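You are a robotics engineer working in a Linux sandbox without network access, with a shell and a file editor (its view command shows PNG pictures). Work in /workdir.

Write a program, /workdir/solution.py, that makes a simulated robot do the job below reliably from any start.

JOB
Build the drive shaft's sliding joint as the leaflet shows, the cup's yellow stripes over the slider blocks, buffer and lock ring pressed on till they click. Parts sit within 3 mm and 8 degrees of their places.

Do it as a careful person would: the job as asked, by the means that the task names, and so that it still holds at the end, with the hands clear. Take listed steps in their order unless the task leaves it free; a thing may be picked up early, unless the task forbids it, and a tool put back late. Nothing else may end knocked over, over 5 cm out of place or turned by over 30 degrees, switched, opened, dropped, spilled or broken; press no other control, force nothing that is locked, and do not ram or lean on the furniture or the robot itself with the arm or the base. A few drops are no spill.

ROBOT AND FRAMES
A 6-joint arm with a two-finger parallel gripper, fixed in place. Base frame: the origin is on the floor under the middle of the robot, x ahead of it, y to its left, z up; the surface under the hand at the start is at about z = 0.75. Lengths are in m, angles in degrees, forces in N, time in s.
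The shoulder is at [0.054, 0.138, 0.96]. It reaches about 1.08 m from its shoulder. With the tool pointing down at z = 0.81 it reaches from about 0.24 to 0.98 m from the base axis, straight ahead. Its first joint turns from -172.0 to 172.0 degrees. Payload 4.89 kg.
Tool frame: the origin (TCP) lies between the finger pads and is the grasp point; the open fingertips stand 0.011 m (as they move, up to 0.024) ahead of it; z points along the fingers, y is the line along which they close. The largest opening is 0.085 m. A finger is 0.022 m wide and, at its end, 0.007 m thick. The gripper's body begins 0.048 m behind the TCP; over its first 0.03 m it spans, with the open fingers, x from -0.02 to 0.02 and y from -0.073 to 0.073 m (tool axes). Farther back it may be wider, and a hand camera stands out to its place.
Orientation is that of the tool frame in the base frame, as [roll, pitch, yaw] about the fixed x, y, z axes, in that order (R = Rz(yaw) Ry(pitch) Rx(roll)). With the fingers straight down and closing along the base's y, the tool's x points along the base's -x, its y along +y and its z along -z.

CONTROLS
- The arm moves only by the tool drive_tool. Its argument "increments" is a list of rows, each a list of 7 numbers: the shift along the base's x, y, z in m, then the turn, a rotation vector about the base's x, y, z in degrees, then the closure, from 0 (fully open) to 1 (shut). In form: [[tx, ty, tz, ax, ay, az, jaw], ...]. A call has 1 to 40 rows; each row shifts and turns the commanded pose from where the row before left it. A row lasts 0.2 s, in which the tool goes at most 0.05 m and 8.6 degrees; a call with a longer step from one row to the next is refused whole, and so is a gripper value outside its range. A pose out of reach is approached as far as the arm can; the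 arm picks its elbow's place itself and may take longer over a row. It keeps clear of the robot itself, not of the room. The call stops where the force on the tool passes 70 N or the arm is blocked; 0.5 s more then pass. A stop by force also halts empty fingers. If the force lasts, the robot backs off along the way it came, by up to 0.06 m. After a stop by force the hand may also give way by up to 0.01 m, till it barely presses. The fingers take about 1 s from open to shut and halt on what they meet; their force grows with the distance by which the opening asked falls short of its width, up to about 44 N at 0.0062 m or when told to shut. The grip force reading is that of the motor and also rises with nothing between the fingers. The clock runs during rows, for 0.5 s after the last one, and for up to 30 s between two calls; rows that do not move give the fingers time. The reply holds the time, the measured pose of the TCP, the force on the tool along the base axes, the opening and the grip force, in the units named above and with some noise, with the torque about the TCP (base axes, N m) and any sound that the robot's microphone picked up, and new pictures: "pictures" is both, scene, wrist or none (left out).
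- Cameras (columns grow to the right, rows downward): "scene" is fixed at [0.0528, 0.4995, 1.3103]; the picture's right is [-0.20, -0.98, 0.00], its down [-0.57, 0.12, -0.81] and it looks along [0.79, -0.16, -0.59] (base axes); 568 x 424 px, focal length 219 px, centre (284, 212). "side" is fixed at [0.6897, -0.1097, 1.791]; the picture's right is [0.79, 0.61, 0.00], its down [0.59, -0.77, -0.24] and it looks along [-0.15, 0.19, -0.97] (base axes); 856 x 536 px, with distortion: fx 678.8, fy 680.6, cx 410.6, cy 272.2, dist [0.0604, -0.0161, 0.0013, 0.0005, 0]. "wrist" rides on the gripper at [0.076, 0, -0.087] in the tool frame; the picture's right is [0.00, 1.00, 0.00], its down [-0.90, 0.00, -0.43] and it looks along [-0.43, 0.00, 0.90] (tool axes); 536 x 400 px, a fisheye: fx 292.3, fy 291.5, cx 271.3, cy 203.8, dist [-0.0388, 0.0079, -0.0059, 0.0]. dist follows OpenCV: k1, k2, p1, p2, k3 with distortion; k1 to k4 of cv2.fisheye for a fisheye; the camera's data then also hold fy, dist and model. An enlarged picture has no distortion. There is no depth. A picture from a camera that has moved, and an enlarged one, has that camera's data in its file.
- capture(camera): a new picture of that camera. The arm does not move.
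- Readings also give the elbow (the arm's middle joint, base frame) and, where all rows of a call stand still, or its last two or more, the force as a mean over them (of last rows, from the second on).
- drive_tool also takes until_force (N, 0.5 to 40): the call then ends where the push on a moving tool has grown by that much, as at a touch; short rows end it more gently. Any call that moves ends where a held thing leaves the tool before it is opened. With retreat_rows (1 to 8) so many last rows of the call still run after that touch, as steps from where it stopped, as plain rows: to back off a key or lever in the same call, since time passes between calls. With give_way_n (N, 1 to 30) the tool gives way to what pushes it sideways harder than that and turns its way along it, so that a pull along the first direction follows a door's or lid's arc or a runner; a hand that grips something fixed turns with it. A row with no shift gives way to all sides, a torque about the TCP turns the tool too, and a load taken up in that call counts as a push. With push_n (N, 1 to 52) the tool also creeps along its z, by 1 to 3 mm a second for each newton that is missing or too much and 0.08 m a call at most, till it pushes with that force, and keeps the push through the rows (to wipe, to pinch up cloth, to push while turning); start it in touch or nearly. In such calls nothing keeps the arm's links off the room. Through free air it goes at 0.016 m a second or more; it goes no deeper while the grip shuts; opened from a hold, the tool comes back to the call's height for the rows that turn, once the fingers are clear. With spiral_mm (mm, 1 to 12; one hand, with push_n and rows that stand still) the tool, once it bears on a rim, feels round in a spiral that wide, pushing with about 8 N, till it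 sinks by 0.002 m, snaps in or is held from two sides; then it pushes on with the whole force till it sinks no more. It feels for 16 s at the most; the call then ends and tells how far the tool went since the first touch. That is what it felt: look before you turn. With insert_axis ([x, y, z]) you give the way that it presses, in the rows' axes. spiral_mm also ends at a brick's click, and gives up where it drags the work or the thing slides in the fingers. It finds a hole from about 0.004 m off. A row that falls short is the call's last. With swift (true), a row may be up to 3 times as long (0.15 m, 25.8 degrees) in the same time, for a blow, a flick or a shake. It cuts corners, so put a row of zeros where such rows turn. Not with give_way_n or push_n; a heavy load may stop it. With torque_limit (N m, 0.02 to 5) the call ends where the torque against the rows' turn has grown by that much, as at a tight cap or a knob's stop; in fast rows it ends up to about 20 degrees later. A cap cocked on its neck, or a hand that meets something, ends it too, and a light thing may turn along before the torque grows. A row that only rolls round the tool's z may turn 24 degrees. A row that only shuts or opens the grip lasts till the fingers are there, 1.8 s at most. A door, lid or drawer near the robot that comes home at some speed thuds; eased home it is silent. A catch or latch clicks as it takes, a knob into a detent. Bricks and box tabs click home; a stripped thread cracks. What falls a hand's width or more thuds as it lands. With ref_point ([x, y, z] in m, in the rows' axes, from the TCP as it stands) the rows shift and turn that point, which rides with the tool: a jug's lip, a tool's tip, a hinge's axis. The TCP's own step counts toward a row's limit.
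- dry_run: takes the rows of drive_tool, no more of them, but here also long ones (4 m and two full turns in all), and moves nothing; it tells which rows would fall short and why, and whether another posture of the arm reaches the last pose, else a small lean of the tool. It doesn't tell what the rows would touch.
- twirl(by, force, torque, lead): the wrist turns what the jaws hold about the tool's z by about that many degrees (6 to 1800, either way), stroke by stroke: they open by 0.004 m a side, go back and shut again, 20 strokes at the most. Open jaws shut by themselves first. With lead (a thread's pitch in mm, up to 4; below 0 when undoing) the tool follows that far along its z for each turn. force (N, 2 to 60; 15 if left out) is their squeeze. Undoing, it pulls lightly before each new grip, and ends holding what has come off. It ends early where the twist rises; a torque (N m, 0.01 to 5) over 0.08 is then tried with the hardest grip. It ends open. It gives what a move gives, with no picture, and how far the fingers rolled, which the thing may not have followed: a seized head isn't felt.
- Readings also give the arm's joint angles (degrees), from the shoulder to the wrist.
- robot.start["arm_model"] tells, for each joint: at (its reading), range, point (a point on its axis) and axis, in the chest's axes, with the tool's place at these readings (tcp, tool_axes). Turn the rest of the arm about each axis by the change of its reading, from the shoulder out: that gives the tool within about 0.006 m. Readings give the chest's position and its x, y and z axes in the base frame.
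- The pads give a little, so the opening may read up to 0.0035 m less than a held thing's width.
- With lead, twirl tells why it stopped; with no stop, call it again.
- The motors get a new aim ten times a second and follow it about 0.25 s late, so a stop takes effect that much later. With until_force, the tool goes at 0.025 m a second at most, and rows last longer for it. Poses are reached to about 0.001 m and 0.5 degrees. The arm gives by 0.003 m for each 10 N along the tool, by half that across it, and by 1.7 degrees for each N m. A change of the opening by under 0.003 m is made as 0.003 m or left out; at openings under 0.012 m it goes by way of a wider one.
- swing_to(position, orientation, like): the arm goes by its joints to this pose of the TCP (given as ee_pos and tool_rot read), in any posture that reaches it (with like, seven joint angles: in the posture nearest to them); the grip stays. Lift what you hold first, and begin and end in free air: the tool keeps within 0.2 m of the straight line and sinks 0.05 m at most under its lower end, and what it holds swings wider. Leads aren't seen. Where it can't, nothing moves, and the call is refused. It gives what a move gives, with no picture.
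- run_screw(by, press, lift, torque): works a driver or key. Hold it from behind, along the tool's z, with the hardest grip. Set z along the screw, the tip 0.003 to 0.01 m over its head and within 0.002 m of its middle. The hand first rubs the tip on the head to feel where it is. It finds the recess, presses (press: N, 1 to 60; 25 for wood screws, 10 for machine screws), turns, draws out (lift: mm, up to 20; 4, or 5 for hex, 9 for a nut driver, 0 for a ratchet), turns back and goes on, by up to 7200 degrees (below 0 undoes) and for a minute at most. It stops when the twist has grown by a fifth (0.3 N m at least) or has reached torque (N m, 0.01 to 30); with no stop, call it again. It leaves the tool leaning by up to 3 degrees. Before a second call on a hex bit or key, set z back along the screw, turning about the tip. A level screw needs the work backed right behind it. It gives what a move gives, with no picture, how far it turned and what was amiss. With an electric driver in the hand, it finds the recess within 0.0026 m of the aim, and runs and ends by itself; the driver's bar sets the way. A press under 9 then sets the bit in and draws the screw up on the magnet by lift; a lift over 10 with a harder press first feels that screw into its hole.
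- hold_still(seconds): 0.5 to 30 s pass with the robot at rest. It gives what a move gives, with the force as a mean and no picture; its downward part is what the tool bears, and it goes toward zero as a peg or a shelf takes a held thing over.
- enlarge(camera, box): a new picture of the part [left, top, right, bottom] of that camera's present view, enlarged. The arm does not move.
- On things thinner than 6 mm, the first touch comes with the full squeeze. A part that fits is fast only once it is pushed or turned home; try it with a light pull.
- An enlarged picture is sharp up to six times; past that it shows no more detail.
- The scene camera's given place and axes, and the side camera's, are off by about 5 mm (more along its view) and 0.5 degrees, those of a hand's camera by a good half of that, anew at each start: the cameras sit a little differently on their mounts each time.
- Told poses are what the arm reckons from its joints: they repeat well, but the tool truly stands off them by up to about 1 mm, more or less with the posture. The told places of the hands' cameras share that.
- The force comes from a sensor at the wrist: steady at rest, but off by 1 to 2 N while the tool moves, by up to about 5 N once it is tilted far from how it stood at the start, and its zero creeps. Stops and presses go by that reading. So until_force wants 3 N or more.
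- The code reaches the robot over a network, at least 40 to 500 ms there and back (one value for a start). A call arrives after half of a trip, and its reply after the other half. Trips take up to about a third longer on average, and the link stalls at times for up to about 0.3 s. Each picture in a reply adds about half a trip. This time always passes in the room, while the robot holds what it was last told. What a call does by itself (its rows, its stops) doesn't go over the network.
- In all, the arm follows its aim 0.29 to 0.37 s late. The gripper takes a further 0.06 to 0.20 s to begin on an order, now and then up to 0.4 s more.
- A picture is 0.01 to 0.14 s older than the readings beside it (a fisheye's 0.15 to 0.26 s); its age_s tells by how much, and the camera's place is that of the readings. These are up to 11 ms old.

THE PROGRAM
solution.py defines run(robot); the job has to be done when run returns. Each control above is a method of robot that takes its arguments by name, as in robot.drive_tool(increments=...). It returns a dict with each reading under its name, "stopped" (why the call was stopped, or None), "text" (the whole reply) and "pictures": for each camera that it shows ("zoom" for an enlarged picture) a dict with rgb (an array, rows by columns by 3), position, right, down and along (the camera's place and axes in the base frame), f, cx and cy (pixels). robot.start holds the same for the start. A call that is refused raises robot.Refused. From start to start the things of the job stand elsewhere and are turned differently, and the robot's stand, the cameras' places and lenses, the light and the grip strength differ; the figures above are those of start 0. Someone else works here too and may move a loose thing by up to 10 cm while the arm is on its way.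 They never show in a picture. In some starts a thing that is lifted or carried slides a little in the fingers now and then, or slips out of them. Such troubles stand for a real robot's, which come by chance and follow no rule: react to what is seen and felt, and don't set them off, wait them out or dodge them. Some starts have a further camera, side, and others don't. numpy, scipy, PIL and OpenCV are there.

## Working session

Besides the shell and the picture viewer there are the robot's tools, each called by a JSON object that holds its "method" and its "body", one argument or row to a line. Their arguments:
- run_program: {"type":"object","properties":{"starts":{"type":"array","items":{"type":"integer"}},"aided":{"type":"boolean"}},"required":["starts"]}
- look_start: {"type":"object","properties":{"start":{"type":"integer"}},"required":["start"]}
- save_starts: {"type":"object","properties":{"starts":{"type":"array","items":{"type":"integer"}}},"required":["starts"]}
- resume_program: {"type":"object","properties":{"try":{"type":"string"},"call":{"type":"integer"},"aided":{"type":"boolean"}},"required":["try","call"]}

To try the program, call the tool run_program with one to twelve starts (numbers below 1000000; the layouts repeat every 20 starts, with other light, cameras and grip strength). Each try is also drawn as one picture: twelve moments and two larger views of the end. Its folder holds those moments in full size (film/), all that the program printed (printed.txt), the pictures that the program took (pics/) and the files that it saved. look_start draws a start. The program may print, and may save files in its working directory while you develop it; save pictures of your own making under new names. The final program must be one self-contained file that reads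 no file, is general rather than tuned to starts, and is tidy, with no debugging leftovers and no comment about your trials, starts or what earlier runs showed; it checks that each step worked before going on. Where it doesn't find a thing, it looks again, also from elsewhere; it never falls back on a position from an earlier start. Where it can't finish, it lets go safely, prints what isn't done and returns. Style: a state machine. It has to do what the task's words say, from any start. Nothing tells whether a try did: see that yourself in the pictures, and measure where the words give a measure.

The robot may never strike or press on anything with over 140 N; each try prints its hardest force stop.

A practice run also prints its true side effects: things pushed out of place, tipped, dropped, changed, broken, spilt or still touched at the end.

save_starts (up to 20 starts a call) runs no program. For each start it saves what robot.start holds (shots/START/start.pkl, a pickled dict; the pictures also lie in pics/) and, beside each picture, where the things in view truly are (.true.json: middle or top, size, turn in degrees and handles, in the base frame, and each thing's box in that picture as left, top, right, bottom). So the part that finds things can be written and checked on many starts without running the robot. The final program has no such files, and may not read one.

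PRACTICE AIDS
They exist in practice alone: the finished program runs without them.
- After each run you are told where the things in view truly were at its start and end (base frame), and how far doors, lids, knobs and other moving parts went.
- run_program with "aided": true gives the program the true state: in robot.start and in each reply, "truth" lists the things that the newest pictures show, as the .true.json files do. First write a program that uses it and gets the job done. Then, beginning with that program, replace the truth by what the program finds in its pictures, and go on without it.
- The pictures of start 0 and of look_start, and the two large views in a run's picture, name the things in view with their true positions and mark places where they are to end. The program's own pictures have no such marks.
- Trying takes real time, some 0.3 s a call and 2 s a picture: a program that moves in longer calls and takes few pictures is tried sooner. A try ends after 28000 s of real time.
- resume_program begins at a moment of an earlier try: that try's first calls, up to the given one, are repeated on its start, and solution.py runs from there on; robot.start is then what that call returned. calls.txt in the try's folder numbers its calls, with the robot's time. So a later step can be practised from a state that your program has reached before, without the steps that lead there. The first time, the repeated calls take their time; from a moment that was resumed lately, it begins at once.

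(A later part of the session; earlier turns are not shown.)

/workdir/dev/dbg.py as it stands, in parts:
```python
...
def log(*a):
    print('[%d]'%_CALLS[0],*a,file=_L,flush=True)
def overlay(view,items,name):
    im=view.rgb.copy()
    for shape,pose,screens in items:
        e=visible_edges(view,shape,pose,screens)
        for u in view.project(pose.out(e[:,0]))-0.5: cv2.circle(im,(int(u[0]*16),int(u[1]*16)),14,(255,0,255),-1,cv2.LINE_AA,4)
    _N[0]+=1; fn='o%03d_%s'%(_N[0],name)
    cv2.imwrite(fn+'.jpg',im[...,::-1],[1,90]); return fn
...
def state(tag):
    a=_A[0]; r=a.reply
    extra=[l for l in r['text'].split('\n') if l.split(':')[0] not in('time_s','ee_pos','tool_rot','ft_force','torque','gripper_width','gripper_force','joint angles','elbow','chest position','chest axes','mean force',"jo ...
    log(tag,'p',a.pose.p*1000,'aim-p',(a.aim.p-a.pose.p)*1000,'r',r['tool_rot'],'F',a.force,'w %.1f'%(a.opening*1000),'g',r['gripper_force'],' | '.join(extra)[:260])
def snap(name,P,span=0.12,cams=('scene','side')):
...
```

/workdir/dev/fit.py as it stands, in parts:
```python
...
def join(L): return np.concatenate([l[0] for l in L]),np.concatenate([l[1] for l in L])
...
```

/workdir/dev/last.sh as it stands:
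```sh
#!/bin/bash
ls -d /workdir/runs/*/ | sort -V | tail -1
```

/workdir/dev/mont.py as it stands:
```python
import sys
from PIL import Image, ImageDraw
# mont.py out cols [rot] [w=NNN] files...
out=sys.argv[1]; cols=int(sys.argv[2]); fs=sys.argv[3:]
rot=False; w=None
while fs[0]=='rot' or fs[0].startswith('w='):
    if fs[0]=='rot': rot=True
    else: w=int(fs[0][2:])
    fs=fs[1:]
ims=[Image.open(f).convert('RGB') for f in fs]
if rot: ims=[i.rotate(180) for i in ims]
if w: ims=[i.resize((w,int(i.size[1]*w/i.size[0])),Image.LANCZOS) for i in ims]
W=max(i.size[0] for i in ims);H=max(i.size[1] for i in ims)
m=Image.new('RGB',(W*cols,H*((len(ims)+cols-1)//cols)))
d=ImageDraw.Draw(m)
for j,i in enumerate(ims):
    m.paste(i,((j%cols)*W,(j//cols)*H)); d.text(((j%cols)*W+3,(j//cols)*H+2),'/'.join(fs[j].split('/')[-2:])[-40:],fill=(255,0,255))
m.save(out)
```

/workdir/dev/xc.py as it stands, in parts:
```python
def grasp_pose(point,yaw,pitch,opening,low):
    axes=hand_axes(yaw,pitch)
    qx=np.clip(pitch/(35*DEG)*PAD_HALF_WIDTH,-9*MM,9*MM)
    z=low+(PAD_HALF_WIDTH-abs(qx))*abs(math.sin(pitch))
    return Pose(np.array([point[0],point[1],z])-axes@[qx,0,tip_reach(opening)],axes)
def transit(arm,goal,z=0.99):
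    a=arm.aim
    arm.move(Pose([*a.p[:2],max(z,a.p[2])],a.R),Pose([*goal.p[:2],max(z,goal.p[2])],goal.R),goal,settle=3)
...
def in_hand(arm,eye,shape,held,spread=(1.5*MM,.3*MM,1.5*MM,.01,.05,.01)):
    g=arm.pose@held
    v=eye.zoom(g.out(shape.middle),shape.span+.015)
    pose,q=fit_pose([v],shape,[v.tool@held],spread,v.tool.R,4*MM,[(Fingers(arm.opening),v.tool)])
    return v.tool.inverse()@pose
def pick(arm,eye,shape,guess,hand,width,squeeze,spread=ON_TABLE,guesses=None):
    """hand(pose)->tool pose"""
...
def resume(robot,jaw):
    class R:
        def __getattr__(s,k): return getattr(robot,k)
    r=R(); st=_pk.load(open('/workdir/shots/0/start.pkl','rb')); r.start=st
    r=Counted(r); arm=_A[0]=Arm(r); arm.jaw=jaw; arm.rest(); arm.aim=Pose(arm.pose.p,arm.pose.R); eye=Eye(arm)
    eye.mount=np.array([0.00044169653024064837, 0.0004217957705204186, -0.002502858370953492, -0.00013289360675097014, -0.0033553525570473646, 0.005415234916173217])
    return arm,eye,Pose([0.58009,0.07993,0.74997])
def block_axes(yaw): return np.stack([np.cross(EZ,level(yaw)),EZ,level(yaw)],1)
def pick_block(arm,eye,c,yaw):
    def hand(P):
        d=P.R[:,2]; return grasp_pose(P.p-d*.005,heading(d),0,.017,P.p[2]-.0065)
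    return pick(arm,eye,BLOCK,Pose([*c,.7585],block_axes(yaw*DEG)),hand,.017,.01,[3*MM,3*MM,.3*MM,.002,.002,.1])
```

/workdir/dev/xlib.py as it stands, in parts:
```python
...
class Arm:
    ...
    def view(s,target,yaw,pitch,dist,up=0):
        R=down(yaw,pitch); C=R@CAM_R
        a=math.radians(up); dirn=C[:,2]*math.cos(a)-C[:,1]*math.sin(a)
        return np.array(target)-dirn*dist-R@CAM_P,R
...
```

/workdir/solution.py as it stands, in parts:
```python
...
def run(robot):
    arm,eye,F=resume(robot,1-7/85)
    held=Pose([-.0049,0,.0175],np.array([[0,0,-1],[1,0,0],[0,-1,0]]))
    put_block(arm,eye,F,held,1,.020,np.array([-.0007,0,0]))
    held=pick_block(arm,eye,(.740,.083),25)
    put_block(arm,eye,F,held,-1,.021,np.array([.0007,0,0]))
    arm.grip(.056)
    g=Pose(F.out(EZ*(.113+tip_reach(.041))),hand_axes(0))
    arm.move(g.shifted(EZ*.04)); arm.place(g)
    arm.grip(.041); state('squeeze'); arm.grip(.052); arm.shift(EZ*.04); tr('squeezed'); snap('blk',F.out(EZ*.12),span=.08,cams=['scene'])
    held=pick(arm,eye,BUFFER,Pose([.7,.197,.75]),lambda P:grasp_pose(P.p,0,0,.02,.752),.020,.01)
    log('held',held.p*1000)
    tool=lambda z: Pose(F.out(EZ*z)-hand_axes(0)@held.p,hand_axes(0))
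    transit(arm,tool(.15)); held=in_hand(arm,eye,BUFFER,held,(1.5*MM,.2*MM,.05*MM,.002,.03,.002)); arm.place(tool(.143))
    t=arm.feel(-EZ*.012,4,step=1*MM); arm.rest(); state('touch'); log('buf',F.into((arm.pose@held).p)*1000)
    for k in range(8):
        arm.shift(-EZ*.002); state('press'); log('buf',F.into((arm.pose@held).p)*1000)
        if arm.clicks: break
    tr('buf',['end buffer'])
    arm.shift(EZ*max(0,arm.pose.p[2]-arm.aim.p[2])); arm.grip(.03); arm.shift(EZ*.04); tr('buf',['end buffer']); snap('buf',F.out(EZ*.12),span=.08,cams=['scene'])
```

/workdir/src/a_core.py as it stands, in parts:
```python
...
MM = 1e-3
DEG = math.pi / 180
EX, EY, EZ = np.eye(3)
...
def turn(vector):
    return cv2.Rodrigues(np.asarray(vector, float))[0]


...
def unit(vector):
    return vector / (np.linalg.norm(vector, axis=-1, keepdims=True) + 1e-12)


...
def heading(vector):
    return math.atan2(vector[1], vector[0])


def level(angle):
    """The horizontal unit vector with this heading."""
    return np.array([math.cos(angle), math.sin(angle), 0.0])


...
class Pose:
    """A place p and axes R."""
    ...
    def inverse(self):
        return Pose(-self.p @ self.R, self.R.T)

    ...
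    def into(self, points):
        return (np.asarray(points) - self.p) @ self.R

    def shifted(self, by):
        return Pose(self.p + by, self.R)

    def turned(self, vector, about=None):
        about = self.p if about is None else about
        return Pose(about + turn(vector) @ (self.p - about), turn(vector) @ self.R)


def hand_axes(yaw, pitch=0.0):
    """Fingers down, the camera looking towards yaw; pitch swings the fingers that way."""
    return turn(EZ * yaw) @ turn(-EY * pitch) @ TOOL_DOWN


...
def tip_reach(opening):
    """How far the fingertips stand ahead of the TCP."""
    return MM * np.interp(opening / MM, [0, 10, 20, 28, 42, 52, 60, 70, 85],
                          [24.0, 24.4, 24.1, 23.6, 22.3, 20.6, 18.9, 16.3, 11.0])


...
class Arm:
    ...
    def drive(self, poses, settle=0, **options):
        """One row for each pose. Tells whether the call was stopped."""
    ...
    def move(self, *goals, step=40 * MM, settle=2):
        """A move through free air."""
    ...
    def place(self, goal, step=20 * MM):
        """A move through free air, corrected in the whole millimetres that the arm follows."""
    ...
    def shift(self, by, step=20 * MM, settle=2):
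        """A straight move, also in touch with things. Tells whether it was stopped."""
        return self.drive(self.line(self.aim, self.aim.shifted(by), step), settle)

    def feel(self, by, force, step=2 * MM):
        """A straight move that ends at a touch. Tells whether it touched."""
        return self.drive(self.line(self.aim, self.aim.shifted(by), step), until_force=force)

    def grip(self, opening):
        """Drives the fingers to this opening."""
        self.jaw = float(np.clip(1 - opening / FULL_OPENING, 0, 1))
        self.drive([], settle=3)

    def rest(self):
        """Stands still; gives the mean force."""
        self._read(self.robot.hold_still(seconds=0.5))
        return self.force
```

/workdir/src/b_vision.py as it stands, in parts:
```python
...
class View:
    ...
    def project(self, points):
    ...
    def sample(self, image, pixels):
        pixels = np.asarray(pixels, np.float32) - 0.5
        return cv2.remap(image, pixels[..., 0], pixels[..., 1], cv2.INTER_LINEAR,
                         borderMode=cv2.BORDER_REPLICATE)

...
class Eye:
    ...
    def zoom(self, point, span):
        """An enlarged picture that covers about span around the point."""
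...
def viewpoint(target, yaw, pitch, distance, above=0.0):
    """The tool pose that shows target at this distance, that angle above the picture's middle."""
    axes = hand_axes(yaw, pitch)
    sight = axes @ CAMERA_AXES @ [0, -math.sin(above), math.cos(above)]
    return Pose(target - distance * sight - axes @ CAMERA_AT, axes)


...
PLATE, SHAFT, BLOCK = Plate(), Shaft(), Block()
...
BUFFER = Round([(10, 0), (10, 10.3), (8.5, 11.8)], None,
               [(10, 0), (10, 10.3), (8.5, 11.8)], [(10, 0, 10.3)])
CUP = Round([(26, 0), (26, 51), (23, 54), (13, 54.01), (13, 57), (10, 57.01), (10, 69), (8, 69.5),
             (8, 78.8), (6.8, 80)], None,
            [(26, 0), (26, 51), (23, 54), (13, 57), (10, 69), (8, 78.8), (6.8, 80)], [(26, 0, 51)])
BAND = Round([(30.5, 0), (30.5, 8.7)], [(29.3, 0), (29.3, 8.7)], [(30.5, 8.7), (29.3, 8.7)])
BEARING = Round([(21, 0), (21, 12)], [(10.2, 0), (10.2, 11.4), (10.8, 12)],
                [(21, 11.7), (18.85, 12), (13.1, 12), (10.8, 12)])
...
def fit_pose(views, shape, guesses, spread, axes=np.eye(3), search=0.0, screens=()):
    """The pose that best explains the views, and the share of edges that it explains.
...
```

View /tmp/m.jpg

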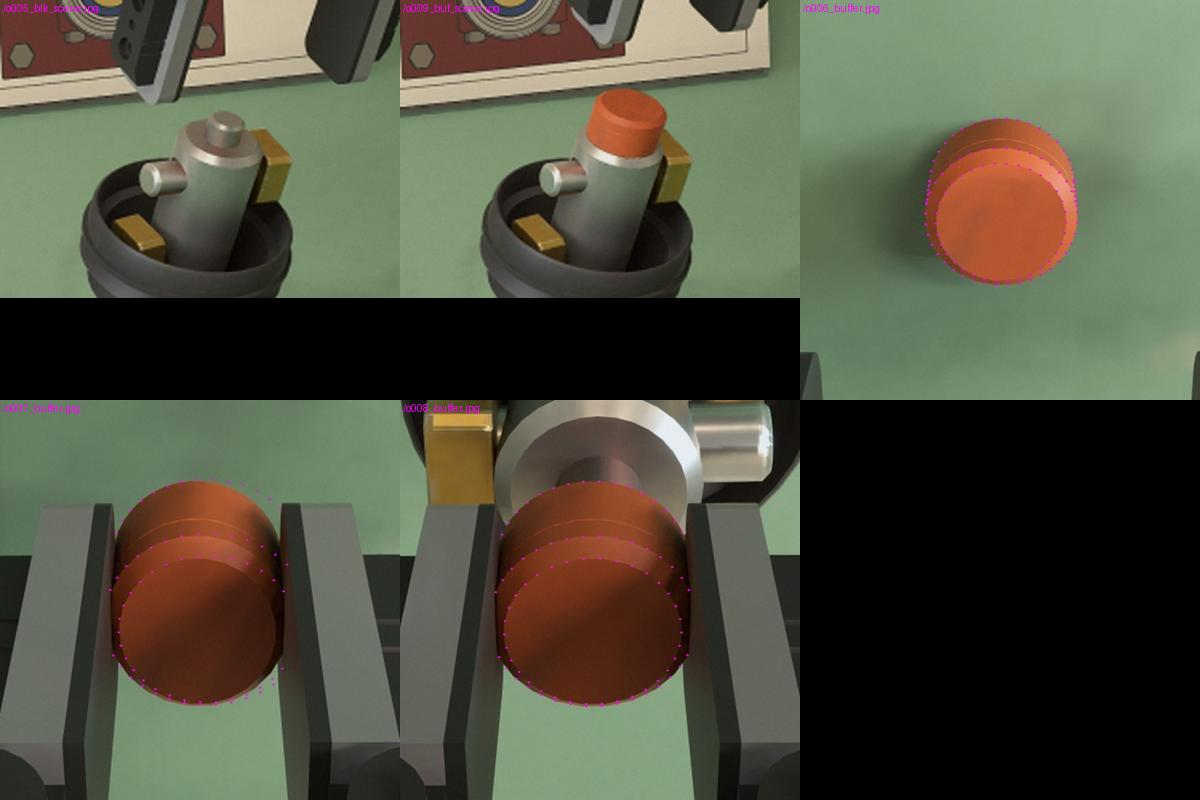

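```bash
cd /workdir
cat > dev/x6.py <<'E'
def pin_y():
    r=_A[0].robot.capture(camera='scene')
    return [t['centre'][1]-.08 for t in r['truth'] if t['name']=='cross pin'][0]
def run(robot):
    arm,eye,F=resume(robot,1-7/85)
    held=Pose([-.0053,0,.0176],np.array([[0,0,-1],[1,0,0],[0,-1,0]]))
    lip=Pose([0,.0052,.004])
    def tool(side,y,z,t,x=0):
        out=F.R[:,1]*side
        return Pose(F.out(EZ*(.1255+z))+out*y+EX*x,turn(np.cross(out,EZ)*t)@block_axes(heading(-out)))@lip.inverse()@held.inverse()
    L=lambda: F.into((arm.pose@held@lip).p)
    def over(side,y): arm.move(arm.aim.shifted(EZ*.03)); arm.move(tool(side,y,.032,0)); arm.aim=Pose(arm.pose.p,arm.aim.R)
    side=1; out=EY
    for p,T,pre,th,x in TRIALS:
        y=pin_y(); want=(p-8)*MM
        if abs(y-want)>.6*MM:
            s=1 if y>want else -1
            over(s,.034); arm.move(tool(s,.034,.007,0)); arm.move(tool(s,.020+s*want,.007,0),step=3*MM); arm.move(tool(s,.034,.007,0))
        y=pin_y(); end=.020+y
        over(1,end+.008); arm.move(tool(1,end+.006,.002,T*DEG,x*MM)); arm.place(tool(1,end+.002,.0015,T*DEG,x*MM))
        arm.shift(-out*.006,step=2*MM); rec=[]
        def note(tag):
            l=L(); py=pin_y(); rec.append('%s pin%+d e%.1f x%.1f z%.1f F%s'%(tag,round((py-y)*1000),(.02+py-l[1])*1000,l[0]*1000,l[2]*1000,np.round(arm.force,1).tolist()))
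        note('hook')
        arm.shift(-EZ*.004,step=1*MM,settle=3); note('low')
        P=(arm.pose@held@lip).p; a=arm.aim; P=(a@held@lip).p
        arm.drive([a.turned(-np.cross(out,EZ)*(T-th)*DEG*k/6,P) for k in range(1,7)],settle=3); note('up')
        arm.shift(EZ*pre*MM,settle=3); note('ease')
        arm.shift(-out*.002,step=1*MM,settle=3); note('in2')
        arm.shift(-out*.002,step=1*MM,settle=3); note('in4')
        log('TRIAL',p,T,pre,th,x,'\n   '+'\n   '.join(rec))
        arm.move(tool(1,end+.012,0,0),step=3*MM)
TRIALS=[(11,25,0,0,0),(11,25,2,0,0),(11,25,0,-2,0),(11,25,2,0,1),(15,25,0,0,-1)]
E
cat src/a_core.py src/b_vision.py dev/dbg.py dev/xc.py dev/x6.py > solution.py
```

```text
(no output)
```

{"method": "resume_program", "body": {
  "try": "011_start0",
  "call": 94,
  "aided": true
}}

```text
start 0: the program ran to its end; ended at 347 s after 123 calls; force stops 0; side effects: ds slider0 is still touched; picture: runs/014_start0/film.png
truly, at the start (base frame, m): rubber boot middle [0.375, 0.139, 0.775], turned 18.0 degrees; cross pin middle [0.529, 0.357, 0.765], turned -89.0 degrees; slider block middle [0.638, 0.255, 0.758], turned 17.0 degrees; slider block middle [0.74, 0.083, 0.758], turned -155.0 degrees; striped drive cup middle [0.591, -0.082, 0.79], turned 2.0 degrees; boot band middle [0.645, 0.4, 0.754], turned -159.0 degrees; stub bearing middle [0.461, 0.02, 0.756], turned 88.0 degrees; end buffer middle [0.7, 0.197, 0.756], turned -51.0 degrees; lock ring middle [0.635, -0.2, 0.764], turned -90.0 degrees; drive shaft leaflet middle [0.869, 0.08, 0.883], turned -90.0 degrees
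truly, at the end (base frame, m): rubber boot middle [0.58, 0.08, 0.83], turned 27.0 degrees; cross pin middle [0.58, 0.087, 0.871], turned -91.0 degrees; slider block middle [0.58, 0.124, 0.87], turned -90.0 degrees; slider block middle [0.74, 0.083, 0.758], turned -155.0 degrees; striped drive cup middle [0.591, -0.082, 0.79], turned 2.0 degrees; boot band middle [0.645, 0.4, 0.754], turned -159.0 degrees; stub bearing middle [0.461, 0.02, 0.756], turned 88.0 degrees; end buffer middle [0.7, 0.197, 0.756], turned -51.0 degrees; lock ring middle [0.635, -0.2, 0.764], turned -90.0 degrees; drive shaft leaflet middle [0.869, 0.08, 0.883], turned -90.0 degrees
```

```bash
cd /workdir; d=$(dev/last.sh); cut -c1-230 $d/log.txt
```

```text
[25] TRIAL 11 25 0 0 0 
   hook pin+0 e3.6 x0.4 z127.4 F[-0.7, -0.4, 0.9]
   low pin+0 e3.9 x0.5 z125.2 F[-1.5, -0.4, 4.2]
   up pin-1 e3.2 x0.9 z125.6 F[-1.1, -0.8, 5.0]
   ease pin-1 e3.3 x0.9 z125.6 F[-1.0, -0.5, 4.9]
   in2 pin-1 e4.6 x0.9 z125.4 F[-0.4, 1.4, 5.7]
   in4 pin-3 e4.8 x0.8 z125.6 F[-0.7, 1.5, 5.8]
[49] TRIAL 11 25 2 0 0 
   hook pin+0 e3.3 x0.0 z127.2 F[-0.4, -1.0, 1.0]
   low pin+0 e3.5 x0.2 z125.0 F[-0.5, -0.3, 3.7]
   up pin+0 e4.0 x0.2 z125.5 F[-1.4, -2.0, 5.3]
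   ease pin+0 e3.9 x0.2 z125.4 F[-0.5, -0.7, 1.2]
   in2 pin-1 e4.8 x-0.2 z125.6 F[-0.1, -0.3, 1.1]
   in4 pin-2 e5.9 x-0.5 z125.7 F[0.2, -0.2, 1.1]
[73] TRIAL 11 25 0 -2 0 
   hook pin+0 e4.4 x-0.0 z126.9 F[-0.6, -0.4, 1.0]
   low pin+0 e4.3 x0.2 z125.2 F[-1.4, -0.2, 5.3]
   up pin-1 e3.0 x0.9 z125.3 F[-1.6, -1.9, 5.1]
   ease pin-1 e3.0 x1.0 z125.3 F[-1.2, -1.5, 4.8]
   in2 pin-1 e4.1 x0.9 z125.5 F[-1.0, 1.4, 5.6]
   in4 pin-3 e4.6 x0.8 z125.6 F[-1.5, 1.1, 5.4]
[97] TRIAL 11 25 2 0 1 
   hook pin+0 e4.2 x1.0 z127.0 F[-0.8, -0.6, 1.0]
   low pin-1 e3.2 x1.2 z125.2 F[-1.5, 0.2, 6.4]
   up pin-1 e3.2 x1.1 z125.2 F[-1.6, -1.7, 7.4]
   ease pin-1 e3.2 x1.1 z125.2 F[-0.6, -1.8, 4.0]
   in2 pin-1 e4.5 x0.8 z125.5 F[-0.5, 0.2, 4.2]
   in4 pin-3 e4.6 x1.0 z125.6 F[-0.4, 0.2, 3.8]
[122] TRIAL 15 25 0 0 -1 
   hook pin+0 e3.4 x-0.4 z126.7 F[-1.0, -0.4, 0.9]
   low pin+0 e3.4 x-0.0 z124.9 F[-1.6, -0.0, 5.6]
   up pin+0 e4.4 x0.2 z125.3 F[-1.3, -0.5, 5.5]
   ease pin+0 e4.5 x0.3 z125.3 F[-1.0, -0.4, 5.2]
   in2 pin+0 e5.0 x0.7 z125.2 F[-0.9, 1.3, 5.9]
   in4 pin+0 e7.5 x0.3 z125.3 F[-0.8, 1.5, 5.8]
```

```bash
cd /workdir; python3 - <<'E'
s=open('dev/x6.py').read()
s=s.replace("for p,T,pre,th,x in TRIALS:","for p,T,pre,th,x,dx,st in TRIALS:")
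s=s.replace("arm.shift(EZ*pre*MM,settle=3); note('ease')","arm.shift(EZ*pre*MM+EX*dx*MM,settle=3); note('ease')")
s=s.replace("""        arm.shift(-out*.002,step=1*MM,settle=3); note('in2')
        arm.shift(-out*.002,step=1*MM,settle=3); note('in4')
""","""        arm.shift(-out*.007,step=st*MM,settle=3); note('in7')
""")
s=s.replace("note('hook')","").replace("; note('low')","").replace("; note('up')","")
s=s.replace("log('TRIAL',p,T,pre,th,x,","log('TRIAL',p,T,pre,th,x,dx,st,")
s=s[:s.index('TRIALS=[')]+"TRIALS=[(11,22,3,0,.4,2,1),(11,22,3,0,.4,-2,1),(11,22,1,0,.4,2,1),(11,22,1,0,.4,-2,1),(11,22,3,0,.4,0,1),(11,22,3,0,.4,0,7),(11,22,0,0,.4,0,7),(11,22,6,0,.4,0,1),(11,22,0,2,.4,0,1),(11,22,0,-4.5,.4,0,1),(11,22,2,0,.4,0,7)]\n"
open('dev/x7.py','w').write(s)
E
cat src/a_core.py src/b_vision.py dev/dbg.py dev/xc.py dev/x7.py > solution.py
```

```text
(no output)
```

{"method": "resume_program", "body": {
  "try": "011_start0",
  "call": 94,
  "aided": true
}}

```text
start 0: the program ran to its end; ended at 539 s after 210 calls; force stops 0; side effects: ds slider0 is still touched; picture: runs/015_start0/film.png
truly, at the start (base frame, m): rubber boot middle [0.375, 0.139, 0.775], turned 18.0 degrees; cross pin middle [0.529, 0.357, 0.765], turned -89.0 degrees; slider block middle [0.638, 0.255, 0.758], turned 17.0 degrees; slider block middle [0.74, 0.083, 0.758], turned -155.0 degrees; striped drive cup middle [0.591, -0.082, 0.79], turned 2.0 degrees; boot band middle [0.645, 0.4, 0.754], turned -159.0 degrees; stub bearing middle [0.461, 0.02, 0.756], turned 88.0 degrees; end buffer middle [0.7, 0.197, 0.756], turned -51.0 degrees; lock ring middle [0.635, -0.2, 0.764], turned -90.0 degrees; drive shaft leaflet middle [0.869, 0.08, 0.883], turned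 -90.0 degrees
truly, at the end (base frame, m): rubber boot middle [0.58, 0.08, 0.83], turned 27.0 degrees; cross pin middle [0.58, 0.081, 0.871], turned -91.0 degrees; slider block middle [0.58, 0.12, 0.87], turned -90.0 degrees; slider block middle [0.74, 0.083, 0.758], turned -155.0 degrees; striped drive cup middle [0.591, -0.082, 0.79], turned 2.0 degrees; boot band middle [0.645, 0.4, 0.754], turned -159.0 degrees; stub bearing middle [0.461, 0.02, 0.756], turned 88.0 degrees; end buffer middle [0.7, 0.197, 0.756], turned -51.0 degrees; lock ring middle [0.635, -0.2, 0.764], turned -90.0 degrees; drive shaft leaflet middle [0.869, 0.08, 0.883], turned -90.0 degrees
```

```bash
cd /workdir; d=$(dev/last.sh); cut -c1-230 $d/log.txt
```

```text
[20] TRIAL 11 22 3 0 0.4 2 1 
   ease pin-1 e3.1 x1.1 z125.9 F[-3.1, -0.5, 0.0]
   in7 pin-1 e9.9 x0.8 z126.1 F[-5.9, 1.3, -0.1]
[34] TRIAL 11 22 3 0 0.4 -2 1 
   ease pin-1 e3.2 x-1.2 z126.1 F[1.7, -0.9, -0.2]
   in7 pin-1 e10.0 x-0.9 z126.1 F[1.7, 1.1, 0.1]
[56] TRIAL 11 22 1 0 0.4 2 1 
   ease pin-1 e4.2 x0.9 z125.4 F[-5.1, -2.1, 6.6]
   in7 pin-3 e7.0 x0.9 z125.8 F[-5.7, 4.4, 7.7]
[75] TRIAL 11 22 1 0 0.4 -2 1 
   ease pin-1 e3.6 x-0.4 z125.7 F[0.2, -1.3, 3.4]
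   in7 pin-5 e5.8 x-0.9 z125.7 F[0.1, 1.2, 5.2]
[94] TRIAL 11 22 3 0 0.4 0 1 
   ease pin-1 e3.5 x0.4 z126.2 F[-0.6, -1.1, 0.4]
   in7 pin-1 e9.9 x0.1 z126.1 F[-0.6, 1.4, 1.0]
[114] TRIAL 11 22 3 0 0.4 0 7 
   ease pin-1 e4.1 x0.9 z125.3 F[-0.5, -1.2, 0.8]
   in7 pin-6 e5.1 x0.7 z125.6 F[-0.5, 2.0, 1.1]
[133] TRIAL 11 22 0 0 0.4 0 7 
   ease pin+0 e4.9 x0.9 z125.4 F[-1.7, -1.1, 7.1]
   in7 pin-4 e5.8 x0.8 z125.9 F[-1.6, 1.5, 6.8]
[152] TRIAL 11 22 6 0 0.4 0 1 
   ease pin-1 e3.4 x0.6 z127.5 F[-0.8, -0.4, -1.9]
   in7 pin-5 e4.9 x0.3 z127.2 F[0.1, 3.0, -5.8]
[171] TRIAL 11 22 0 2 0.4 0 1 
   ease pin-1 e3.0 x1.0 z125.4 F[-0.7, -1.2, 5.6]
   in7 pin-3 e7.2 x1.0 z125.7 F[-0.8, 1.5, 8.4]
[190] TRIAL 11 22 0 -4.5 0.4 0 1 
   ease pin-1 e3.3 x0.7 z125.5 F[-1.5, -0.2, 6.6]
   in7 pin-6 e4.0 x0.9 z125.7 F[-0.6, 2.9, 7.9]
[209] TRIAL 11 22 2 0 0.4 0 7 
   ease pin+0 e4.6 x0.7 z125.5 F[-1.1, -1.1, 3.4]
   in7 pin-4 e6.4 x0.6 z125.8 F[-0.6, 0.6, 3.4]
```

```bash
cd /workdir
cat > dev/x8.py <<'E'
def tr(tag,names=('cross pin','slider block')):
    a=_A[0]; r=a.robot.capture(camera='scene')
    log(tag,'F',a.force,[(t['name'][-5:],np.round((np.array(t['centre'])-[.58,.08,.75])*1000).astype(int).tolist(),t['yaw'],t['tilt']) for t in r['truth'] if t['name'] in names and abs(t['centre'][0]-.58)+abs(t['centre'][1]-.08)<.06])
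    return r['truth']
def put_block(arm,eye,F,held,side,end,err):
    out=F.R[:,1]*side; top=F.out(EZ*.140)
    ax=block_axes(heading(-out))
    transit(arm,Pose(top+EZ*.014,ax)@held.inverse())
    arm.feel(-EZ*.012,3,step=1*MM); arm.rest()
    dz=(arm.pose@held).p[2]-.0085-top[2]; log('dz',dz*1000)
    held=held.shifted(EZ*dz)
    arm.shift(EZ*.005)
    held=in_hand(arm,eye,BLOCK,held,(1.5*MM,.2*MM,.05*MM,.002,.03,.002))
    lip=Pose([0,.0052,.004]); L=lambda: F.into((arm.pose@held@lip).p)*1000
    def tool(y,z,t):
        return Pose(F.out(EZ*(.1255+z))+out*y+err,turn(np.cross(out,EZ)*t)@ax)@lip.inverse()@held.inverse()
    T=22*DEG
    arm.move(tool(end+.008,.035,0),tool(end+.006,.002,T))
    arm.place(tool(end+.002,.0015,T))
    arm.shift(-out*.006,step=2*MM); log('hook',L())
    arm.shift(-EZ*.004,step=1*MM,settle=3); log('low',L(),arm.force)
    a=arm.aim; P=(a@held@lip).p
    arm.drive([a.turned(-np.cross(out,EZ)*T*k/6,P) for k in range(1,7)],settle=3); log('up',L(),arm.force)
    z0=arm.pose.p[2]
    arm.shift(F.R[:,0]*.003+EZ*.001,settle=3); log('side',L(),arm.force)
    for k in range(4):
        if arm.pose.p[2]>z0+.0004: break
        arm.shift(EZ*.001,settle=3); log('ease',L(),arm.force)
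    y=np.dot((arm.pose@held@lip).p-F.p,out)
    t=arm.shift(-out*(y-.011),step=1*MM,settle=3); tr('home'); log(t,'lip',L())
    arm.shift(-F.R[:,0]*.002); arm.grip(.024); arm.shift(EZ*.04); return tr('done')
def run(robot):
    arm,eye,F=resume(robot,1-7/85)
    held=Pose([-.0049,0,.0175],np.array([[0,0,-1],[1,0,0],[0,-1,0]]))
    T=put_block(arm,eye,F,held,1,.020,np.array([-.0007,0,0]))
    y=[t['centre'][1]-.08 for t in T if t['name']=='cross pin'][0]
    held=pick_block(arm,eye,(.740,.083),25)
    put_block(arm,eye,F,held,-1,.020-y,np.array([.0007,0,0]))
    arm.grip(.056)
    g=Pose(F.out(EZ*(.113+tip_reach(.041))),hand_axes(0))
    arm.move(g.shifted(EZ*.04)); arm.place(g)
    arm.grip(.041); state('squeeze'); arm.grip(.052); arm.shift(EZ*.04); tr('squeezed'); snap('blk',F.out(EZ*.12),span=.08,cams=['scene'])
    held=pick(arm,eye,BUFFER,Pose([.7,.197,.75]),lambda P:grasp_pose(P.p,0,0,.02,.752),.020,.01)
    tool=lambda z: Pose(F.out(EZ*z)-hand_axes(0)@held.p,hand_axes(0))
    transit(arm,tool(.15)); held=in_hand(arm,eye,BUFFER,held,(1.5*MM,.2*MM,.05*MM,.002,.03,.002)); arm.place(tool(.143))
    t=arm.feel(-EZ*.012,4,step=1*MM)
    for k in range(8):
        arm.shift(-EZ*.003)
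        if 'snap' in arm.reply['text']: break
    state('press')
    arm.shift(EZ*max(0,arm.pose.p[2]-arm.aim.p[2])); arm.grip(.03); arm.shift(EZ*.04); tr('buf',['end buffer'])
    # look at cup
    arm.jaw=1-.07/.085
    transit(arm,viewpoint(np.array([.591,-.082,.79]),2*DEG,25*DEG,.16),1.0)
    v=eye.zoom(np.array([.591,-.082,.79]),.12); overlay(v,[(CUP,Pose([.591,-.082,.75]),())],'cup')
    arm.move(viewpoint(np.array([.591,-.082,.79]),60*DEG,25*DEG,.16))
    v=eye.zoom(np.array([.591,-.082,.79]),.12); overlay(v,[(CUP,Pose([.591,-.082,.75]),())],'cup')
E
cat src/a_core.py src/b_vision.py dev/dbg.py dev/xc.py dev/x8.py > solution.py
```

```text
(no output)
```

{"method": "resume_program", "body": {
  "try": "011_start0",
  "call": 94,
  "aided": true
}}

```text
start 0: the program ran to its end; ended at 292 s after 91 calls; force stops 0; side effects: none; picture: runs/016_start0/film.png
truly, at the start (base frame, m): rubber boot middle [0.375, 0.139, 0.775], turned 18.0 degrees; cross pin middle [0.529, 0.357, 0.765], turned -89.0 degrees; slider block middle [0.638, 0.255, 0.758], turned 17.0 degrees; slider block middle [0.74, 0.083, 0.758], turned -155.0 degrees; striped drive cup middle [0.591, -0.082, 0.79], turned 2.0 degrees; boot band middle [0.645, 0.4, 0.754], turned -159.0 degrees; stub bearing middle [0.461, 0.02, 0.756], turned 88.0 degrees; end buffer middle [0.7, 0.197, 0.756], turned -51.0 degrees; lock ring middle [0.635, -0.2, 0.764], turned -90.0 degrees; drive shaft leaflet middle [0.869, 0.08, 0.883], turned -90.0 degrees
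truly, at the end (base frame, m): rubber boot middle [0.58, 0.08, 0.83], turned 27.0 degrees; cross pin middle [0.58, 0.08, 0.871], turned -88.0 degrees; slider block middle [0.581, 0.064, 0.87], turned -90.0 degrees; striped drive cup middle [0.591, -0.082, 0.79], turned 2.0 degrees; boot band middle [0.645, 0.4, 0.754], turned -159.0 degrees; stub bearing middle [0.461, 0.02, 0.756], turned 88.0 degrees; end buffer middle [0.58, 0.08, 0.889], turned -52.0 degrees; lock ring middle [0.635, -0.2, 0.764], turned -90.0 degrees; drive shaft leaflet middle [0.869, 0.08, 0.883], turned -90.0 degrees
```

```bash
cd /workdir; d=$(dev/last.sh); grep -v " fit \|shut\|lifted\|down" $d/log.txt | cut -c1-200; python3 dev/mont.py /tmp/m.jpg 3 w=400 $d/o*_scene.jpg $d/o*_cup.jpg; tail -1 $d/calls.txt
```

```text
[4] dz 0.3300000000000525
[11] hook [ -0.8   15.72 126.52]
[12] low [ -0.67  15.92 124.72] [-1.2   0.05  6.03]
[13] up [  0.06  15.87 125.14] [-1.41 -0.88  6.15]
[14] side [  1.11  15.87 125.34] [-4.76 -1.89  4.54]
[15] ease [  1.11  15.89 125.33] [-3.96 -0.38  2.23]
[16] ease [  1.11  15.79 125.43] [-3.48 -0.46  0.1 ]
[17] ease [  1.11  15.79 125.53] [-3.53 -0.51  0.22]
[18] ease [  1.01  15.79 126.43] [-3.79 -0.56 -0.2 ]
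[20] home F [-5.63  2.21 -0.14] [('s pin', [0, -3, 121], -92.0, 12), ('block', [1, 16, 122], -90.0, 1)]
[20] False lip [  0.78  11.83 126.89]
[24] done F [-1.12 -0.72  0.81] [('s pin', [0, -2, 121], -92.0, 11), ('block', [1, 16, 120], -90.0, 0)]
[38] dz -1.1738459551876579
[43] hook [  0.44 -18.25 127.25]
[44] low [  0.66 -18.48 124.85] [ 0.03 -1.12  4.2 ]
[45] up [  0.83 -18.04 124.99] [-2.15 -0.75  5.14]
[46] side [  1.32 -18.14 125.19] [-7.95 -0.68  4.82]
[47] ease [  1.22 -17.96 125.27] [-7.46 -2.77  2.62]
[48] ease [  1.24 -17.84 125.49] [-6.25 -0.51  0.23]
[50] home F [-7.51 -3.54 -0.15] [('s pin', [0, -1, 121], -87.0, 12), ('block', [-1, 18, 121], -85.0, 1), ('block', [1, -16, 120], -90.0, 0)]
[50] False lip [  1.12 -12.08 125.66]
[54] done F [-0.58 -0.37  0.37] [('s pin', [0, -1, 121], -88.0, 11), ('block', [-1, 18, 120], -85.0, 0), ('block', [1, -16, 120], -90.0, 0)]
[61] squeeze p [579.8  80.5 885. ] aim-p [ 0.29 -0.57 -0.64] r [179.9, 0.0, -179.9] F [-0.76 -0.63  0.88] w 40.7 g 0.0 
[64] squeezed F [-0.86 -0.58  0.44] [('s pin', [0, 0, 121], -88.0, 11), ('block', [-1, 17, 120], -90.0, 0), ('block', [1, -16, 120], -90.0, 0)]
[65] truth scene [('r boot', [0.58, 0.08, 0.83], 27.0, 0), ('ss pin', [0.58, 0.08, 0.871], -88.0, 11), (' block', [0.579, 0.097, 0.87], -90.0, 0), (' block', [0.581, 0.064, 0.87], -90.0, 0)]
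[83] press p [579.6  79.9 909.6] aim-p [-0.5  0.  -6.3] r [179.9, 0.3, -179.9] F [-0.09 -1.05 14.98] w 19.5 g 39.2 heard: snap
[87] buf F [-1.12 -0.67  0.5 ] [('uffer', [0, 0, 139], -52.0, 0)]
185 292.1 s enlarge
```

View /tmp/m.jpg

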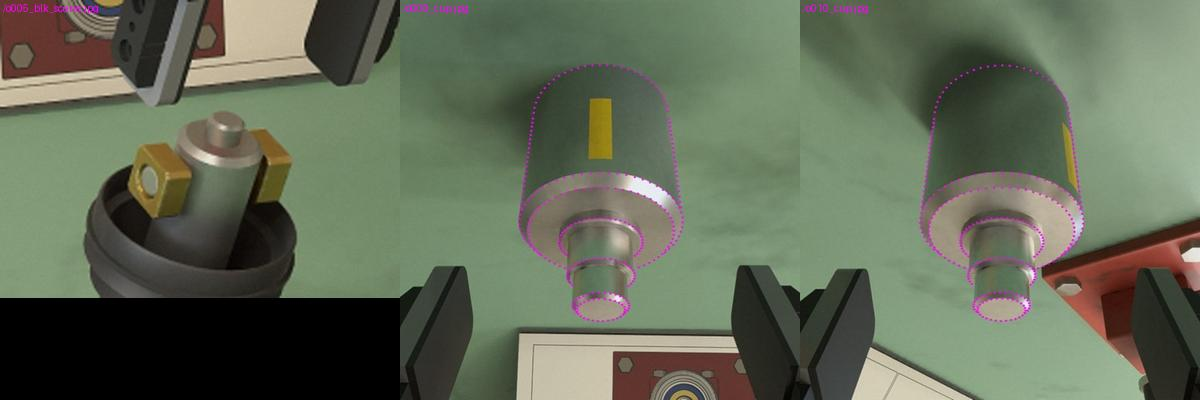

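```bash
cd /workdir
cat > dev/x9.py <<'E'
def tr(tag,names):
    a=_A[0]; r=a.robot.capture(camera='side')
    log(tag,'F',a.force,[(t['name'][-5:],np.round((np.array(t['centre'])-[.58,.08,.75])*1000).astype(int).tolist(),t['yaw'],t['tilt']) for t in r['truth'] if t['name'] in names and abs(t['centre'][0]-.58)+abs(t['centre'][1]-.08)<.06])
def stripe(view,pose):
    a=np.arange(0,360,0.5)*DEG; z=np.linspace(20,38,8)*MM
    n=np.stack([np.cos(a),np.sin(a),0*a],1)
    pts=pose.out(n[:,None]*.026+z[:,None]*EZ)
    face=(unit(view.camera.p-pts)*(n@pose.R.T)[:,None]).sum(-1)
    c=view.sample(view.rgb,view.project(pts)).astype(float)
    yl=(np.minimum(c[...,0],c[...,1]*1.2)-c[...,2]*1.0)/(c.sum(-1)/3+10)
    m=((yl>0.7)&(face>0.05)).mean(1)>0.6
    log('stripe',m.sum()*.5,np.percentile(yl,[50,90,99]))
    return np.angle(np.exp(2j*a[m]).sum())/2
def run(robot):
    arm,eye,F=resume(robot,1-70/85)
    held=pick(arm,eye,CUP,Pose([.591,-.082,.75]),lambda P:grasp_pose(P.p,2*DEG,0,.052,.78),.052,.01)
    log('held',held.p*1000,'F',arm.rest())
    v=eye.zoom((arm.pose@held).out(EZ*.04),.11); P=v.tool@held; s=stripe(v,P); log(s/DEG, heading(P.R@level(s))/DEG)
    held=held@Pose(R=turn(EZ*s))
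    tool=lambda z: Pose(F.out(EZ*z),turn(EZ*90*DEG))@held.inverse()
    transit(arm,tool(.16),1.04); held=in_hand(arm,eye,CUP,held,(1.5*MM,.2*MM,.05*MM,.002,.03,.002)); arm.place(tool(.15)); state('pre')
    for k in range(9):
        t=arm.feel(-EZ*.007,8,step=2*MM); arm.rest(); log(t,F.into((arm.pose@held).p)*1000,arm.force,arm.reply['torque'])
        if t: break
    state('end'); ALL=['striped drive cup','rubber boot','slider block','cross pin']; tr('cup',ALL); snap('cup',F.out(EZ*.13),span=.12,cams=['scene'])
    arm.grip(.066); arm.shift(EZ*.08); tr('cup',ALL); snap('cup',F.out(EZ*.13),span=.12,cams=['scene'])
    arm.move(viewpoint(F.out(EZ*.13),0,30*DEG,.17)); v=eye.zoom(F.out(EZ*.13),.13)
    fit_pose([v],CUP,[Pose(F.out(EZ*.096))],[.001,.001,.002,.01,.01,.001],search=.003)
E
cat src/a_core.py src/b_vision.py dev/dbg.py dev/xc.py dev/x9.py > solution.py
```

```text
(no output)
```

{"method": "resume_program", "body": {
  "try": "016_start0",
  "call": 185,
  "aided": true
}}

```text
start 0: the program ran to its end; ended at 348 s after 38 calls; force stops 0; side effects: none; picture: runs/017_start0/film.png
truly, at the start (base frame, m): rubber boot middle [0.375, 0.139, 0.775], turned 18.0 degrees; cross pin middle [0.529, 0.357, 0.765], turned -89.0 degrees; slider block middle [0.638, 0.255, 0.758], turned 17.0 degrees; slider block middle [0.74, 0.083, 0.758], turned -155.0 degrees; striped drive cup middle [0.591, -0.082, 0.79], turned 2.0 degrees; boot band middle [0.645, 0.4, 0.754], turned -159.0 degrees; stub bearing middle [0.461, 0.02, 0.756], turned 88.0 degrees; end buffer middle [0.7, 0.197, 0.756], turned -51.0 degrees; lock ring middle [0.635, -0.2, 0.764], turned -90.0 degrees; drive shaft leaflet middle [0.869, 0.08, 0.883],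 turned -90.0 degrees
truly, at the end (base frame, m): rubber boot middle [0.58, 0.08, 0.831], turned 27.0 degrees; striped drive cup middle [0.58, 0.079, 0.887], turned 90.0 degrees; boot band middle [0.645, 0.4, 0.754], turned -159.0 degrees; stub bearing middle [0.461, 0.02, 0.756], turned 88.0 degrees; lock ring middle [0.635, -0.2, 0.764], turned -90.0 degrees; drive shaft leaflet middle [0.869, 0.08, 0.883], turned -90.0 degrees
```

```bash
cd /workdir; d=$(dev/last.sh); cat $d/log.txt | cut -c1-200; python3 dev/mont.py /tmp/m.jpg 3 w=400 $d/o*.jpg; tail -1 $d/calls.txt
```

```text
[3]  fit o001_cup q 0.85 p [590.85 -82.29 750.  ] moved [-0.15 -0.29 -0.  ] rot [ 0.  0. -0.]
[6] down p [590.6 -81.9 800.7] aim-p [ 0.19 -0.48 -0.2 ] r [179.8, -0.1, -177.7] F [-0.42 -0.84  1.13] w 69.5 g 0.0 
[7] shut p [590.6 -82.  800.8] aim-p [ 0.19 -0.38 -0.3 ] r [179.8, -0.1, -177.7] F [-0.47 -1.14  1.22] w 52.1 g 42.9 
[8] lifted p [590.4 -81.7 840.1] aim-p [ 0.39 -0.68  0.4 ] r [179.8, -0.1, -177.7] F [-0.71 -1.2  -5.79] w 52.1 g 43.0 
[9]  fit o002_cup q 0.89 p [590.39 -81.61 789.15] moved [0.2  0.36 0.15] rot [0.01 0.01 0.  ]
[10] held [-0.13 -0.12 50.95] F [-0.54 -1.36 -5.93]
[11] stripe 14.5 [0.08 0.25 1.05]
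[11] 1.4999999999999962 1.506322234567271
[13]  fit o003_cup q 0.92 p [579.76  79.79 909.85] moved [-0.03  0.06 -0.  ] rot [-0.02 -0.03 -0.  ]
[14] pre p [580.   79.5 950.7] aim-p [0.2  0.37 0.22] r [179.6, 0.0, -89.3] F [-0.9  -1.15 -5.51] w 52.1 g 42.8 
[16] False [ -0.19   0.03 143.08] [-0.84 -1.07 -5.58] [0.16, -0.1, 0.0]
[18] False [  0.21   0.03 135.78] [-0.62 -0.89 -5.82] [0.12, -0.09, -0.02]
[20] False [ -0.19   0.03 128.78] [-0.55 -0.81 -5.43] [0.1, -0.08, 0.02]
[22] False [  0.21   0.03 121.18] [-0.77 -1.23 -5.53] [0.2, -0.11, 0.0]
[24] False [ -0.29   0.33 114.68] [-0.41 -0.54 -5.6 ] [0.13, -0.06, 0.02]
[26] False [ -0.09   0.23 106.98] [-0.42 -0.44 -5.61] [0.06, -0.02, -0.01]
[28] False [ -0.09  -0.47 100.38] [-1.13 -0.28 -5.7 ] [0.04, -0.15, 0.01]
[30] True [ 0.11 -0.57 96.98] [-1.1  -0.33 -5.02] [0.07, -0.12, 0.01]
[30] end p [580.5  79.2 897.9] aim-p [-0.3  0.1  0. ] r [179.6, 0.0, -89.3] F [-1.1  -0.33 -5.02] w 52.1 g 43.2 
[31] cup F [-1.1  -0.33 -5.02] [(' boot', [0, 0, 80], 27.0, 0), ('s pin', [0, 0, 121], -89.0, 11), ('block', [0, 17, 120], -90.0, 0), ('block', [0, -16, 120], -91.0, 0), ('e cup', [0, -1, 137], 90.0, 
[32] truth scene [('r boot', [0.58, 0.08, 0.83], 27.0, 0), ('ss pin', [0.58, 0.08, 0.871], -89.0, 11), (' block', [0.58, 0.097, 0.87], -90.0, 0), (' block', [0.58, 0.064, 0.87], -91.0, 0), ('ve cup', 
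[35] cup F [-0.43 -0.8   0.63] [(' boot', [0, 0, 81], 27.0, 0), ('s pin', [0, 0, 121], -89.0, 11), ('block', [0, 17, 120], -90.0, 0), ('block', [0, -16, 120], -91.0, 0), ('e cup', [0, -1, 137], 90.0, 
[36] truth scene [('r boot', [0.58, 0.08, 0.831], 27.0, 0), ('ss pin', [0.58, 0.08, 0.871], -89.0, 11), (' block', [0.58, 0.097, 0.87], -90.0, 0), (' block', [0.58, 0.064, 0.87], -91.0, 0), ('ve cup',
[38]  fit o006_cup q 0.81 p [580.42  79.28 847.  ] moved [ 0.33 -0.65  1.03] rot [ 0.15  0.16 -0.  ]
223 347.5 s enlarge
```

View /tmp/m.jpg

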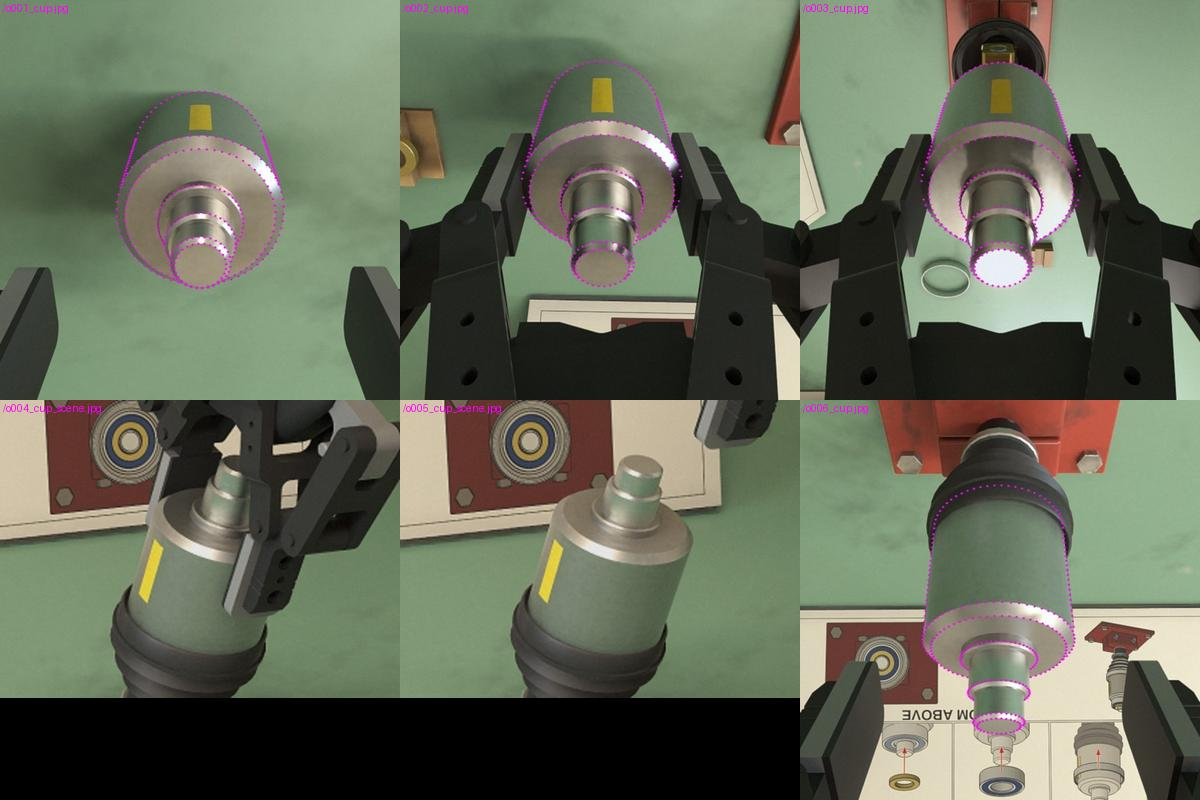

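```bash
cd /workdir
cat > dev/x10.py <<'E'
def tr(tag,names):
    a=_A[0]; r=a.robot.capture(camera='scene')
    log(tag,'F',a.force,[(t['name'][-5:],np.round((np.array(t['centre'])-[.58,.08,.75])*1000).astype(int).tolist(),t['yaw'],t['tilt']) for t in r['truth'] if t['name'] in names and abs(t['centre'][0]-.58)+abs(t['centre'][1]-.08)<.06])
def run(robot):
    arm,eye,F=resume(robot,1-66/85); ALL=['striped drive cup','boot band','stub bearing','lock ring']
    arm.move(Pose(arm.aim.p+[-.05,0,.08],arm.aim.R))
    held=pick(arm,eye,BAND,Pose([.645,.4,.75]),lambda P:grasp_pose(P.p,0,-35*DEG,.061,.7515),.061,.003)
    log('held',held.p*1000,'F',arm.rest())
    C=Pose([.5803,.0793,.847])
    tool=lambda z: Pose([*C.p[:2],.75+z])@held.inverse()
    transit(arm,tool(.19),1.02); held=in_hand(arm,eye,BAND,held,(1.5*MM,.2*MM,1.5*MM,.002,.03,.002)); arm.place(tool(.16)); state('pre')
    arm.place(tool(.125)); state('pre'); snap('band',F.out(EZ*.14),span=.16,cams=['scene']); in_hand(arm,eye,BAND,held)
    for k in range(6):
        t=arm.feel(-EZ*.007,4,step=2*MM); arm.rest(); log(t,F.into((arm.pose@held).p)*1000,arm.force,arm.reply['torque'])
        if t: break
    state('end');  tr('band',ALL); snap('band',F.out(EZ*.14),span=.16,cams=['scene'])
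    arm.grip(.072); arm.shift(EZ*.10); tr('band',ALL); snap('band',F.out(EZ*.13),span=.12,cams=['scene'])
    held=pick(arm,eye,BEARING,Pose([.461,.02,.75]),lambda P:grasp_pose(P.p,0,0,.042,.752),.042,.01)
    tool=lambda z: Pose([*C.p[:2],.75+z])@held.inverse()
    transit(arm,tool(.19),1.02); held=in_hand(arm,eye,BEARING,held,(1.5*MM,.2*MM,.05*MM,.002,.03,.002)); arm.place(tool(.18)); state('pre')
    for k in range(6):
        t=arm.feel(-EZ*.007,6,step=2*MM); arm.rest(); log(t,F.into((arm.pose@held).p)*1000,arm.force,arm.reply['torque'])
        if t: break
    for k in range(3):
        arm.shift(-EZ*.002); state('press'); log(F.into((arm.pose@held).p)*1000)
    tr('brg',ALL)
    arm.shift(EZ*max(0,arm.pose.p[2]-arm.aim.p[2])); arm.grip(.052); arm.shift(EZ*.05); snap('brg',F.out(EZ*.15),span=.1,cams=['scene'])
E
cat src/a_core.py src/b_vision.py dev/dbg.py dev/xc.py dev/x10.py > solution.py
```

```text
(no output)
```

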